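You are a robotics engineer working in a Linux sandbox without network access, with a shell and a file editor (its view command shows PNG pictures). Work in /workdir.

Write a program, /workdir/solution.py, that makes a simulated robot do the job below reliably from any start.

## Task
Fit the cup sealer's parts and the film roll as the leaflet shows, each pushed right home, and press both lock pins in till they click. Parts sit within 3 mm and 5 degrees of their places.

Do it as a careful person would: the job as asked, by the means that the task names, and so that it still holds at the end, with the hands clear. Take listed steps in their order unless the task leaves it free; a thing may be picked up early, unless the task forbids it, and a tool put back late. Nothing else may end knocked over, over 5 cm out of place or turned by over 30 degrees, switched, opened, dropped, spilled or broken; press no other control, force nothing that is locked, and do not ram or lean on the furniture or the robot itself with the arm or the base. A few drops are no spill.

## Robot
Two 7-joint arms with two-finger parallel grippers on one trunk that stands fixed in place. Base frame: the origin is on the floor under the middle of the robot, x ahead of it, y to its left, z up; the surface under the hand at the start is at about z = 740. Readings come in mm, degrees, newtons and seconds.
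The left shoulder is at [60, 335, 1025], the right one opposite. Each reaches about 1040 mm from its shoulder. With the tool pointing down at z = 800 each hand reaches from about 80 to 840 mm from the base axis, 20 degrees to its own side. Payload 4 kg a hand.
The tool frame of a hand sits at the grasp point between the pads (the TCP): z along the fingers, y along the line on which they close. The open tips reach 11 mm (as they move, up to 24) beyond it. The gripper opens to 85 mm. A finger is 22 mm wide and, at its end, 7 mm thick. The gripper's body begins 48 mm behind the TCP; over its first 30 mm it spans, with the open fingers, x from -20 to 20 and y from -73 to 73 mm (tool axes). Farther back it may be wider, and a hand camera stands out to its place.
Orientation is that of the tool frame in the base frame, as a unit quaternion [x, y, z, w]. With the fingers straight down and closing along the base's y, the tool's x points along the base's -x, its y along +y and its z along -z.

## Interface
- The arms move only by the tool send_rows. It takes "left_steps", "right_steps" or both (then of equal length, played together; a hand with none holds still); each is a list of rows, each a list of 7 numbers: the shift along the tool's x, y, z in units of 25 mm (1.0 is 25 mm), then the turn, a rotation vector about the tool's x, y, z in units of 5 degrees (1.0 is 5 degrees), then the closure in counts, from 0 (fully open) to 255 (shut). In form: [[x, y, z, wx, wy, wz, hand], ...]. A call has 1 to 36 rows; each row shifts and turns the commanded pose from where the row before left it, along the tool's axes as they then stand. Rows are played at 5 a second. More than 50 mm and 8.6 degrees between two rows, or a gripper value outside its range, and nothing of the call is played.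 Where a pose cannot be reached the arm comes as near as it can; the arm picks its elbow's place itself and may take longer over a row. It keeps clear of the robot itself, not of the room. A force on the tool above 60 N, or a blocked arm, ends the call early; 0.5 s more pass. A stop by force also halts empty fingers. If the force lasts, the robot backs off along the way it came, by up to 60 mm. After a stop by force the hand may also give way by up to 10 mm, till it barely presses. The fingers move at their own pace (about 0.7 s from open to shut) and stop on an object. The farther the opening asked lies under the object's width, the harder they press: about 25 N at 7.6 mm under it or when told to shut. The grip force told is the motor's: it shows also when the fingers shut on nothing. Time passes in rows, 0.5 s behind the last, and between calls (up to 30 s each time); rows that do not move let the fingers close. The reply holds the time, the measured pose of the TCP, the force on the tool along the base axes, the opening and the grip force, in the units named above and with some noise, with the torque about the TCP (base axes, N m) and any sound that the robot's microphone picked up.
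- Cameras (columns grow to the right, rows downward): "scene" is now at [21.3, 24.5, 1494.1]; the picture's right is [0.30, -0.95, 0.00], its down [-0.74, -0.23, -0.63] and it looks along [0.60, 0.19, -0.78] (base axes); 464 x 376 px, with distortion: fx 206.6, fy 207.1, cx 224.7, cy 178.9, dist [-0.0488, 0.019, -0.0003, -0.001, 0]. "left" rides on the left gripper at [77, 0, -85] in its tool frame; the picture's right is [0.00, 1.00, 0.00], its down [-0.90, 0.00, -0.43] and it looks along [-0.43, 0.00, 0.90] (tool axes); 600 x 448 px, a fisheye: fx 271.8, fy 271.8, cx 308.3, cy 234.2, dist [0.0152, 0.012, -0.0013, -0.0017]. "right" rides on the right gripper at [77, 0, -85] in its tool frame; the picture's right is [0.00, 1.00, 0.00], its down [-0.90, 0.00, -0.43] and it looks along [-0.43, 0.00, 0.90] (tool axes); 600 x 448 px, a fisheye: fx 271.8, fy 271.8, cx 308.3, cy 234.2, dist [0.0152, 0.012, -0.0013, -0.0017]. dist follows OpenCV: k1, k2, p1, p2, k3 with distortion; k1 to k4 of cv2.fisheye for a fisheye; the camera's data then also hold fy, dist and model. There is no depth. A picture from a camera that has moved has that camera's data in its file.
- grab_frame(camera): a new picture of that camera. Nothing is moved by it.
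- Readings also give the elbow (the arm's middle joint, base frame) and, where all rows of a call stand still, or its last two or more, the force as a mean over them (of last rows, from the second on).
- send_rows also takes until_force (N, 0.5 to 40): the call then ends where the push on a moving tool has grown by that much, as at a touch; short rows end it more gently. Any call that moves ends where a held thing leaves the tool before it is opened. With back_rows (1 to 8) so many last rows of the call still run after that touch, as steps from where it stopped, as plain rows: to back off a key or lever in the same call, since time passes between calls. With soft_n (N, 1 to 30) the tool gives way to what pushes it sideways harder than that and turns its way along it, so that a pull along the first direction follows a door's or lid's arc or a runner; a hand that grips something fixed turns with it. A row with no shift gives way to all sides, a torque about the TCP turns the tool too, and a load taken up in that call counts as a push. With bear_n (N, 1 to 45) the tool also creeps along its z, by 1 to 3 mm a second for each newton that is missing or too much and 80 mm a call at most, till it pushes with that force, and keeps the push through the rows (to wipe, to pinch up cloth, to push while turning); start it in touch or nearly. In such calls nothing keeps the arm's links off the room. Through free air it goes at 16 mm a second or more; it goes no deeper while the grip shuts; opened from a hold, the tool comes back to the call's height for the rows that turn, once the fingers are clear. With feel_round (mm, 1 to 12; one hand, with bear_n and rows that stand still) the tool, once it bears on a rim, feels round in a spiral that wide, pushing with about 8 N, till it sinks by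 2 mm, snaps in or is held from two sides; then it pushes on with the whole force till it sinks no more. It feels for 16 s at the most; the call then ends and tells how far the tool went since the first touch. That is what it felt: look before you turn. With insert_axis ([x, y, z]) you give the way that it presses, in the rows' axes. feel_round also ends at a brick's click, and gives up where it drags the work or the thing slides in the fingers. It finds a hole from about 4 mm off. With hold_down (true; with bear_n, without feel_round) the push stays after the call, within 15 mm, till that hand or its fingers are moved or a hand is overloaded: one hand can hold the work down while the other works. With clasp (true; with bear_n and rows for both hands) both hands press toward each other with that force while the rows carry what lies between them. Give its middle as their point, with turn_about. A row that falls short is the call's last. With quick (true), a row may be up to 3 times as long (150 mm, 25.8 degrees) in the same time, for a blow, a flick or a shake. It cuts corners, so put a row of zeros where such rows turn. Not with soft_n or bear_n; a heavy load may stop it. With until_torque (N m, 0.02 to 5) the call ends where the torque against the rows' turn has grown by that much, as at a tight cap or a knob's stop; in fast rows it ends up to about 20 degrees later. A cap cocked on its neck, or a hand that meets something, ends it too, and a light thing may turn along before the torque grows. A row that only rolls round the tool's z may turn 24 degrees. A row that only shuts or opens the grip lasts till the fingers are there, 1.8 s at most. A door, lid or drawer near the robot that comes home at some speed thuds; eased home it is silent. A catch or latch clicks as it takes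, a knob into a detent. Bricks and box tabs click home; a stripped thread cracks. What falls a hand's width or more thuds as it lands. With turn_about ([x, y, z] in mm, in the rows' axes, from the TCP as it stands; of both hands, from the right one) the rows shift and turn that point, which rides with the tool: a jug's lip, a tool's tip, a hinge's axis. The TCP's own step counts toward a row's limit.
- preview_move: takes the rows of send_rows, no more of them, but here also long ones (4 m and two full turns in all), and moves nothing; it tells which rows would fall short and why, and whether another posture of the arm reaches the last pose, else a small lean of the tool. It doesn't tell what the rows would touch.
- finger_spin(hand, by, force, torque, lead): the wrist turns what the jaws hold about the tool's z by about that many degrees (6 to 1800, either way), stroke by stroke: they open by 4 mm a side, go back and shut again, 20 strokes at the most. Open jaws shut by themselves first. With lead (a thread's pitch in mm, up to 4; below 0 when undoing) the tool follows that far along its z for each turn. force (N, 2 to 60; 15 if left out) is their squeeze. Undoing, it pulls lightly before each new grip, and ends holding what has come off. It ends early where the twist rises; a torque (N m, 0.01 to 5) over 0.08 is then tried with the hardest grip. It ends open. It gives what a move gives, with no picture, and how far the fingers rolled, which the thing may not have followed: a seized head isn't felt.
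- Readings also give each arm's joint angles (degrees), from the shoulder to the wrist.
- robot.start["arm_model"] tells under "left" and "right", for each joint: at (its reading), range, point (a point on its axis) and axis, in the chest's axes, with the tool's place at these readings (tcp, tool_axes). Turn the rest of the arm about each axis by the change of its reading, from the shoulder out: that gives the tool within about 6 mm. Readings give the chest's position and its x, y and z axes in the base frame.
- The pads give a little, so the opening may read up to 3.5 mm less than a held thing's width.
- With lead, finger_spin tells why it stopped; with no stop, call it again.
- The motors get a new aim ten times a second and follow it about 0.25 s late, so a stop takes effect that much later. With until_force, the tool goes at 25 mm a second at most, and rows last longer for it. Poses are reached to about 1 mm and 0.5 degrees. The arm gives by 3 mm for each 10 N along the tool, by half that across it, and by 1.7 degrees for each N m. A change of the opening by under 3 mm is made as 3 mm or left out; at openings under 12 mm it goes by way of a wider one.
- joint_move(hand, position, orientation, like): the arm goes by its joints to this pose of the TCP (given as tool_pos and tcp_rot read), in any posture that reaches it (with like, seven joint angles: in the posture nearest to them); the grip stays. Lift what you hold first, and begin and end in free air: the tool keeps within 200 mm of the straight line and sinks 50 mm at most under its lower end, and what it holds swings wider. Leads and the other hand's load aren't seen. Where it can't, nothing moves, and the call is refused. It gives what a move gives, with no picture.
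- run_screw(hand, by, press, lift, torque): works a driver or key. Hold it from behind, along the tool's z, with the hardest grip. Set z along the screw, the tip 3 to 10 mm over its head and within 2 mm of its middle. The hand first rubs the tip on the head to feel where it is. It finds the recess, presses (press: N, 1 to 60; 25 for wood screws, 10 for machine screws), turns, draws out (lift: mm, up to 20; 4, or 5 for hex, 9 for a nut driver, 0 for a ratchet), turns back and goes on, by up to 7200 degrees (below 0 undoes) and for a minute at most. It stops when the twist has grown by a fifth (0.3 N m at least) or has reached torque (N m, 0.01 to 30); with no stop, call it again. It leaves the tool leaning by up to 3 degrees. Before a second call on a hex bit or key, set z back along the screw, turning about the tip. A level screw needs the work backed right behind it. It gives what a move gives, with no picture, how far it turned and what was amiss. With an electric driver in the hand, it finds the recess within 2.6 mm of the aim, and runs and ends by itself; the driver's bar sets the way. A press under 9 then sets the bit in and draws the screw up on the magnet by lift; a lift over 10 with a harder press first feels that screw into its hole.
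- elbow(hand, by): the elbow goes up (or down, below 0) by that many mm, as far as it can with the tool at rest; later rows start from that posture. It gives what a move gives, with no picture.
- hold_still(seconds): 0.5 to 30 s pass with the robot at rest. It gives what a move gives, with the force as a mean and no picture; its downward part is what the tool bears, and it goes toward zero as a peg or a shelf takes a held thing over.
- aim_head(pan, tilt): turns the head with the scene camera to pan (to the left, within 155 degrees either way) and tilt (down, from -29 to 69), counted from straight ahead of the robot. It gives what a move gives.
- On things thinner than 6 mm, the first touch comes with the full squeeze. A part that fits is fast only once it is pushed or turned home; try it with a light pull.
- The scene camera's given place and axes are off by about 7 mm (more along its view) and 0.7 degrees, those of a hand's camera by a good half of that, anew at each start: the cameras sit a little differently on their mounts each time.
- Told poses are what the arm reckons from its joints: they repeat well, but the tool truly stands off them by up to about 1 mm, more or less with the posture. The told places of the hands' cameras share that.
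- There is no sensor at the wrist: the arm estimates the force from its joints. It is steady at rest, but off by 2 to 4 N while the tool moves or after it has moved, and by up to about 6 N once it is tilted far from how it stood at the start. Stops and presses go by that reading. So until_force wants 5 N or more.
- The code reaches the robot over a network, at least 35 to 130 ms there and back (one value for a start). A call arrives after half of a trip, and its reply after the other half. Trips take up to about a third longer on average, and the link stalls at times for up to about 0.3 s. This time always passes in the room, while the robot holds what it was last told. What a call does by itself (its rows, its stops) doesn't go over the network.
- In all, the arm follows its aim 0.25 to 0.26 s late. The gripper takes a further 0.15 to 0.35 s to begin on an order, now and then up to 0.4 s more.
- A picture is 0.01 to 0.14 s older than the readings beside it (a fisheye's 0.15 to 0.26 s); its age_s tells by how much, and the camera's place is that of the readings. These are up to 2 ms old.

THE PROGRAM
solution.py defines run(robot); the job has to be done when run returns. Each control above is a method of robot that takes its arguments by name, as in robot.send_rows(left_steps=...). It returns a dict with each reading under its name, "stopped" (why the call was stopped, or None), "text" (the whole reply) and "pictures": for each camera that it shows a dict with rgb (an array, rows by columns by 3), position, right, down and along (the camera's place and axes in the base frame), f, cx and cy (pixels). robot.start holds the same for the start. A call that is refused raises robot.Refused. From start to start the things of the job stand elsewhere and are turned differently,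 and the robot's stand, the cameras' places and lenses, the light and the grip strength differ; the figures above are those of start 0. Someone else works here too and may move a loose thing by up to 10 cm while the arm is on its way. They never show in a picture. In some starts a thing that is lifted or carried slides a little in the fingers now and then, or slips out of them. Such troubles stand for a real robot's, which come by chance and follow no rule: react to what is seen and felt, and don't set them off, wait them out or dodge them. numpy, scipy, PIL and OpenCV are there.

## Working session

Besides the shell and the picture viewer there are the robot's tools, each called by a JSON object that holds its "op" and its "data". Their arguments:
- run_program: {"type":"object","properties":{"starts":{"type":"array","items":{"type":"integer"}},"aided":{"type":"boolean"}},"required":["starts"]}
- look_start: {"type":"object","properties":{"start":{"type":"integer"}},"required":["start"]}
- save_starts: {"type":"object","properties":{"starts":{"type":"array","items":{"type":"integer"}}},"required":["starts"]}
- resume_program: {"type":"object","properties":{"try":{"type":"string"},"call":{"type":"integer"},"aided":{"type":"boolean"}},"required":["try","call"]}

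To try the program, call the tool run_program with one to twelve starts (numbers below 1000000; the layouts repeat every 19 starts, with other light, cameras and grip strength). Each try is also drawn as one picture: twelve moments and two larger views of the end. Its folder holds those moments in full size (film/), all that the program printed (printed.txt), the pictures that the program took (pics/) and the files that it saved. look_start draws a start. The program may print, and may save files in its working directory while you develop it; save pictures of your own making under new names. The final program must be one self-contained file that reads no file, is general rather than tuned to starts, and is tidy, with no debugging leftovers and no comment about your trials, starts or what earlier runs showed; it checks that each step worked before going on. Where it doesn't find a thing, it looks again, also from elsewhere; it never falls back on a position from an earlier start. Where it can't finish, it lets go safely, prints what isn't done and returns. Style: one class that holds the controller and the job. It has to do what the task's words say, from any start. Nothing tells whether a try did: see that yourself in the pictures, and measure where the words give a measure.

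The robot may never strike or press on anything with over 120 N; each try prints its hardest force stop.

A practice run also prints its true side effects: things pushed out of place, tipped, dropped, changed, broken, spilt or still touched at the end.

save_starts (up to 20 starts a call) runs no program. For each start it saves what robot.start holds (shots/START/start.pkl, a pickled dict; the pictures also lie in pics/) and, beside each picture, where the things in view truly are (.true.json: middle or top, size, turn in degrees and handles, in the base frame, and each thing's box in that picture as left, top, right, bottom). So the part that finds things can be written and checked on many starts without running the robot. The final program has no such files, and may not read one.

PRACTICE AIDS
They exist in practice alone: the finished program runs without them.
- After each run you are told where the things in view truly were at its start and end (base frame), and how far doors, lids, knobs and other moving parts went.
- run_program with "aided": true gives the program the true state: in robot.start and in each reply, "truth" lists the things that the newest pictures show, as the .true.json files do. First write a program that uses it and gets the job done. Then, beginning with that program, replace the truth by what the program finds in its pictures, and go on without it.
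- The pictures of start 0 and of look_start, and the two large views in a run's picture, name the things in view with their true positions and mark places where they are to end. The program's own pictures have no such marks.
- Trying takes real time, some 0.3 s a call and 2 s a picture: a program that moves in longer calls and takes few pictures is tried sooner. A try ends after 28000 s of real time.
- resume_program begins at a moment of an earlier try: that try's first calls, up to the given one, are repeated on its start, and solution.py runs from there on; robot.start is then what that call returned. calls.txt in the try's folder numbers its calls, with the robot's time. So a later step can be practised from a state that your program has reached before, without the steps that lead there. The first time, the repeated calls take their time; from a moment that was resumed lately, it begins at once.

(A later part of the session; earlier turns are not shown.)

{"op": "run_program", "data": {"starts": [233,234,235,236,245,247]}}

```text
start 233: the program ran to its end; ended at 1103 s after 690 calls; force stops 0; side effects: none; picture: runs/025_start233/film.png
truly, at the start (base frame, mm): cup sealer middle [478.0, 54.0, 938.0], turned -88.0 degrees; drip pan middle [348.0, -193.0, 755.0], turned -90.0 degrees; cup ring middle [411.0, -313.0, 757.0], turned -90.0 degrees; guide roller middle [516.0, -170.0, 813.0], turned -90.0 degrees; guide roller middle [516.0, -235.0, 813.0], turned -90.0 degrees; inner reel disc middle [501.0, 430.0, 783.0], turned -90.0 degrees; sealing film roll middle [416.0, 310.0, 811.0], turned -90.0 degrees; outer reel disc middle [331.0, 430.0, 767.0], turned -90.0 degrees; take-up spool middle [618.0, -253.0, 816.0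], turned -26.0 degrees; lock pin middle [351.0, 236.0, 762.0], turned 118.0 degrees; lock pin middle [254.0, 220.0, 762.0], turned 154.0 degrees; right sealer tray middle [416.0, -255.0, 758.0], turned -90.0 degrees
truly, at the end (base frame, mm): cup sealer middle [478.0, 54.0, 938.0], turned -88.0 degrees; drip pan middle [389.0, 51.0, 765.0], turned -88.0 degrees; cup ring middle [406.0, 52.0, 879.0], turned -68.0 degrees; guide roller middle [538.0, -26.0, 895.0], turned 92.0 degrees; guide roller middle [533.0, 138.0, 895.0], turned -88.0 degrees; inner reel disc middle [556.0, 174.0, 979.0], turned 93.0 degrees; sealing film roll middle [523.0, 173.0, 978.0], turned 92.0 degrees; outer reel disc middle [462.0, 171.0, 979.0], turned -88.0 degrees; take-up spool middle [524.0, -63.0, 979.0], turned 92.0 degrees; lock pin middle [442.0, -65.0, 989.0], turned 103.0 degrees; lock pin middle [434.0, 171.0, 989.0], turned 36.0 degrees
All parts are fitted.

start 234: the program ran to its end; ended at 1156 s after 765 calls; force stops 0; side effects: none; picture: runs/025_start234/film.png
truly, at the start (base frame, mm): cup sealer middle [682.0, 108.0, 938.0], turned -89.0 degrees; drip pan middle [498.0, -143.0, 755.0], turned -90.0 degrees; cup ring middle [561.0, -263.0, 757.0], turned -90.0 degrees; guide roller middle [666.0, -120.0, 813.0], turned -90.0 degrees; guide roller middle [666.0, -185.0, 813.0], turned -90.0 degrees; inner reel disc middle [642.0, 484.0, 783.0], turned -88.0 degrees; sealing film roll middle [561.0, 361.0, 811.0], turned -88.0 degrees; outer reel disc middle [440.0, 515.0, 767.0], turned -117.0 degrees; take-up spool middle [614.0, -390.0, 816.0], turned -172.0 degrees; lock pin middle [485.0, 352.0, 768.0], turned 18.0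 degrees; lock pin middle [416.0, 313.0, 768.0], turned -55.0 degrees; right sealer tray middle [566.0, -205.0, 758.0], turned -90.0 degrees
truly, at the end (base frame, mm): cup sealer middle [683.0, 108.0, 938.0], turned -89.0 degrees; drip pan middle [594.0, 106.0, 765.0], turned -89.0 degrees; cup ring middle [610.0, 106.0, 879.0], turned -63.0 degrees; guide roller middle [738.0, 192.0, 895.0], turned 91.0 degrees; guide roller middle [742.0, 28.0, 895.0], turned -89.0 degrees; inner reel disc middle [762.0, 228.0, 979.0], turned 91.0 degrees; sealing film roll middle [729.0, 227.0, 979.0], turned 91.0 degrees; outer reel disc middle [669.0, 226.0, 979.0], turned -89.0 degrees; take-up spool middle [727.0, -9.0, 979.0], turned -89.0 degrees; lock pin middle [640.0, 226.0, 989.0], turned 80.0 degrees; lock pin middle [645.0, -10.0, 989.0], turned -120.0 degrees; sponge middle [50.0, -718.0, 911.0]
truly, parts that move: dish soap pump slides from 0 (shut) to 15 (open) mm: -0 at the start, -0 to -0 on the way, -0 at the end
cup ring: the ring slipped out of the right hand
film roll: the roll has sunk in the fingers
All parts are fitted.

start 235: the program ran to its end; ended at 1566 s after 1016 calls; force stops 0; side effects: none; picture: runs/025_start235/film.png
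truly, at the start (base frame, mm): cup sealer middle [481.0, 49.0, 938.0], turned -93.0 degrees; drip pan middle [348.0, -193.0, 755.0], turned -90.0 degrees; cup ring middle [411.0, -313.0, 757.0], turned -90.0 degrees; guide roller middle [516.0, -170.0, 813.0], turned -90.0 degrees; guide roller middle [516.0, -235.0, 813.0], turned -90.0 degrees; inner reel disc middle [501.0, 430.0, 783.0], turned -90.0 degrees; sealing film roll middle [416.0, 310.0, 811.0], turned -90.0 degrees; outer reel disc middle [309.0, 448.0, 767.0], turned 173.0 degrees; take-up spool middle [542.0, -427.0, 816.0], turned 166.0 degrees; lock pin middle [249.0, 258.0, 762.0], turned -152.0 degrees; lock pin middle [246.0, 186.0, 762.0], turned -18.0 degrees; right sealer tray middle [416.0, -255.0, 758.0], turned -90.0 degrees
truly, at the end (base frame, mm): cup sealer middle [481.0, 49.0, 938.0], turned -93.0 degrees; drip pan middle [392.0, 56.0, 765.0], turned -93.0 degrees; cup ring middle [409.0, 55.0, 879.0], turned -67.0 degrees; guide roller middle [533.0, -36.0, 895.0], turned 87.0 degrees; guide roller middle [543.0, 128.0, 895.0], turned -93.0 degrees; inner reel disc middle [569.0, 162.0, 979.0], turned 87.0 degrees; sealing film roll middle [537.0, 165.0, 978.0], turned 87.0 degrees; outer reel disc middle [476.0, 168.0, 979.0], turned 87.0 degrees; take-up spool middle [516.0, -71.0, 979.0], turned 87.0 degrees; lock pin middle [434.0, -66.0, 989.0], turned 165.0 degrees; lock pin middle [448.0, 170.0, 989.0], turned 30.0 degrees
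truly, parts that move: mailer right front ear turns from 90 (shut) to 0 (open) degrees: -0 at the start, -0 to -0 on the way, -0 at the end; mailer front wall turns from 90 (shut) to 0 (open) degrees: 0 at the start, 0 to 0 on the way, 0 at the end; mailer left front ear turns from 90 (shut) to 0 (open) degrees: -0 at the start, -0 to -0 on the way, -0 at the end
drip pan: the pan slipped out of the left hand
drip pan: the pan does not find its way in
cup ring: the ring slipped out of the right hand
cup ring: the right hand finds no way out to the side
cup ring: the right hand finds no way out to the side
cup ring: the ring slipped out of the left hand
film roll: it is not right home
All parts are fitted.

start 236: the program ran to its end; ended at 1227 s after 782 calls; force stops 0; side effects: none; picture: runs/025_start236/film.png
truly, at the start (base frame, mm): cup sealer middle [474.0, -4.0, 938.0], turned -91.0 degrees; drip pan middle [354.0, -245.0, 755.0], turned 93.0 degrees; cup ring middle [400.0, -379.0, 757.0], turned 87.0 degrees; guide roller middle [516.0, -220.0, 813.0], turned -90.0 degrees; guide roller middle [516.0, -285.0, 813.0], turned -90.0 degrees; inner reel disc middle [501.0, 380.0, 783.0], turned -90.0 degrees; sealing film roll middle [416.0, 260.0, 811.0], turned -90.0 degrees; outer reel disc middle [319.0, 416.0, 767.0], turned 83.0 degrees; take-up spool middle [521.0, -375.0, 822.0], turned -90.0 degrees; lock pin middle [273.0, 305.0, 768.0], turned -30.0 degrees; lock pin middle [280.0, 35.0, 762.0], turned -175.0 degrees
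truly, at the end (base frame, mm): cup sealer middle [474.0, -4.0, 938.0], turned -91.0 degrees; drip pan middle [385.0, -3.0, 765.0], turned -91.0 degrees; cup ring middle [402.0, -3.0, 879.0], turned 146.0 degrees; guide roller middle [530.0, -87.0, 895.0], turned 89.0 degrees; guide roller middle [532.0, 77.0, 895.0], turned -91.0 degrees; inner reel disc middle [557.0, 113.0, 979.0], turned -91.0 degrees; sealing film roll middle [524.0, 113.0, 978.0], turned 89.0 degrees; outer reel disc middle [464.0, 114.0, 979.0], turned 89.0 degrees; take-up spool middle [515.0, -123.0, 979.0], turned 89.0 degrees; lock pin middle [433.0, -121.0, 989.0], turned -91.0 degrees; lock pin middle [436.0, 114.0, 989.0], turned -127.0 degrees
inner reel disc: the inner disc is no longer where it was seen
All parts are fitted.

start 245: the program ran to its end; ended at 1196 s after 760 calls; force stops 0; side effects: none; picture: runs/025_start245/film.png
truly, at the start (base frame, mm): cup sealer middle [663.0, 0.0, 938.0], turned -172.0 degrees; drip pan middle [398.0, -243.0, 755.0], turned -90.0 degrees; cup ring middle [461.0, -363.0, 757.0], turned -90.0 degrees; guide roller middle [566.0, -220.0, 813.0], turned -90.0 degrees; guide roller middle [566.0, -285.0, 813.0], turned -90.0 degrees; inner reel disc middle [533.0, 386.0, 783.0], turned -92.0 degrees; sealing film roll middle [444.0, 269.0, 811.0], turned -92.0 degrees; outer reel disc middle [363.0, 392.0, 767.0], turned -92.0 degrees; take-up spool middle [571.0, -375.0, 822.0], turned -90.0 degrees; lock pin middle [360.0, 232.0, 768.0], turned 150.0 degrees; lock pin middle [332.0, 154.0, 762.0], turned -43.0 degrees; right sealer tray middle [466.0, -305.0, 758.0], turned -90.0 degrees
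truly, at the end (base frame, mm): cup sealer middle [633.0, 5.0, 938.0], turned -159.0 degrees; drip pan middle [602.0, 88.0, 765.0], turned -159.0 degrees; cup ring middle [607.0, 73.0, 879.0], turned -151.0 degrees; guide roller middle [576.0, -78.0, 895.0], turned -159.0 degrees; guide roller middle [730.0, -20.0, 895.0], turned 21.0 degrees; inner reel disc middle [772.0, -29.0, 979.0], turned 22.0 degrees; sealing film roll middle [761.0, 1.0, 978.0], turned 21.0 degrees; outer reel disc middle [739.0, 58.0, 979.0], turned 21.0 degrees; take-up spool middle [537.0, -77.0, 979.0], turned 21.0 degrees; lock pin middle [729.0, 84.0, 989.0], turned -160.0 degrees; lock pin middle [508.0, 0.0, 989.0], turned 31.0 degrees
truly, parts that move: door lever turns from 0 (shut) to 40 (open) degrees: -0 at the start, -0 to -0 on the way, -0 at the end
All parts are fitted.

start 247: the program ran to its end; ended at 1321 s after 850 calls; force stops 0; side effects: none; picture: runs/025_start247/film.png
truly, at the start (base frame, mm): cup sealer middle [523.0, 112.0, 938.0], turned 176.0 degrees; drip pan middle [348.0, -143.0, 755.0], turned -90.0 degrees; cup ring middle [411.0, -263.0, 757.0], turned -90.0 degrees; guide roller middle [516.0, -120.0, 813.0], turned -90.0 degrees; guide roller middle [516.0, -185.0, 813.0], turned -90.0 degrees; inner reel disc middle [501.0, 480.0, 783.0], turned -90.0 degrees; sealing film roll middle [416.0, 360.0, 811.0], turned -90.0 degrees; outer reel disc middle [327.0, 512.0, 767.0], turned -165.0 degrees; take-up spool middle [622.0, -218.0, 816.0], turned -135.0 degrees; lock pin middle [268.0, 407.0, 768.0], turned -75.0 degrees; lock pin middle [272.0, 257.0, 762.0], turned -148.0 degrees; right sealer tray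 middle [416.0, -205.0, 758.0], turned -90.0 degrees; left sealer tray middle [416.0, 425.0, 751.0], turned -90.0 degrees
truly, at the end (base frame, mm): cup sealer middle [493.0, 123.0, 938.0], turned -171.0 degrees; drip pan middle [481.0, 212.0, 765.0], turned -171.0 degrees; cup ring middle [483.0, 195.0, 879.0], turned -41.0 degrees; guide roller middle [583.0, 79.0, 895.0], turned 9.0 degrees; guide roller middle [421.0, 54.0, 895.0], turned 9.0 degrees; inner reel disc middle [622.0, 60.0, 979.0], turned 8.0 degrees; sealing film roll middle [617.0, 93.0, 978.0], turned 9.0 degrees; outer reel disc middle [608.0, 153.0, 979.0], turned -171.0 degrees; take-up spool middle [383.0, 64.0, 979.0], turned 9.0 degrees; lock pin middle [604.0, 180.0, 989.0], turned -34.0 degrees; lock pin middle [371.0, 145.0, 989.0], turned -70.0 degrees
inner reel disc: the inner disc is no longer where it was seen
All parts are fitted.
```

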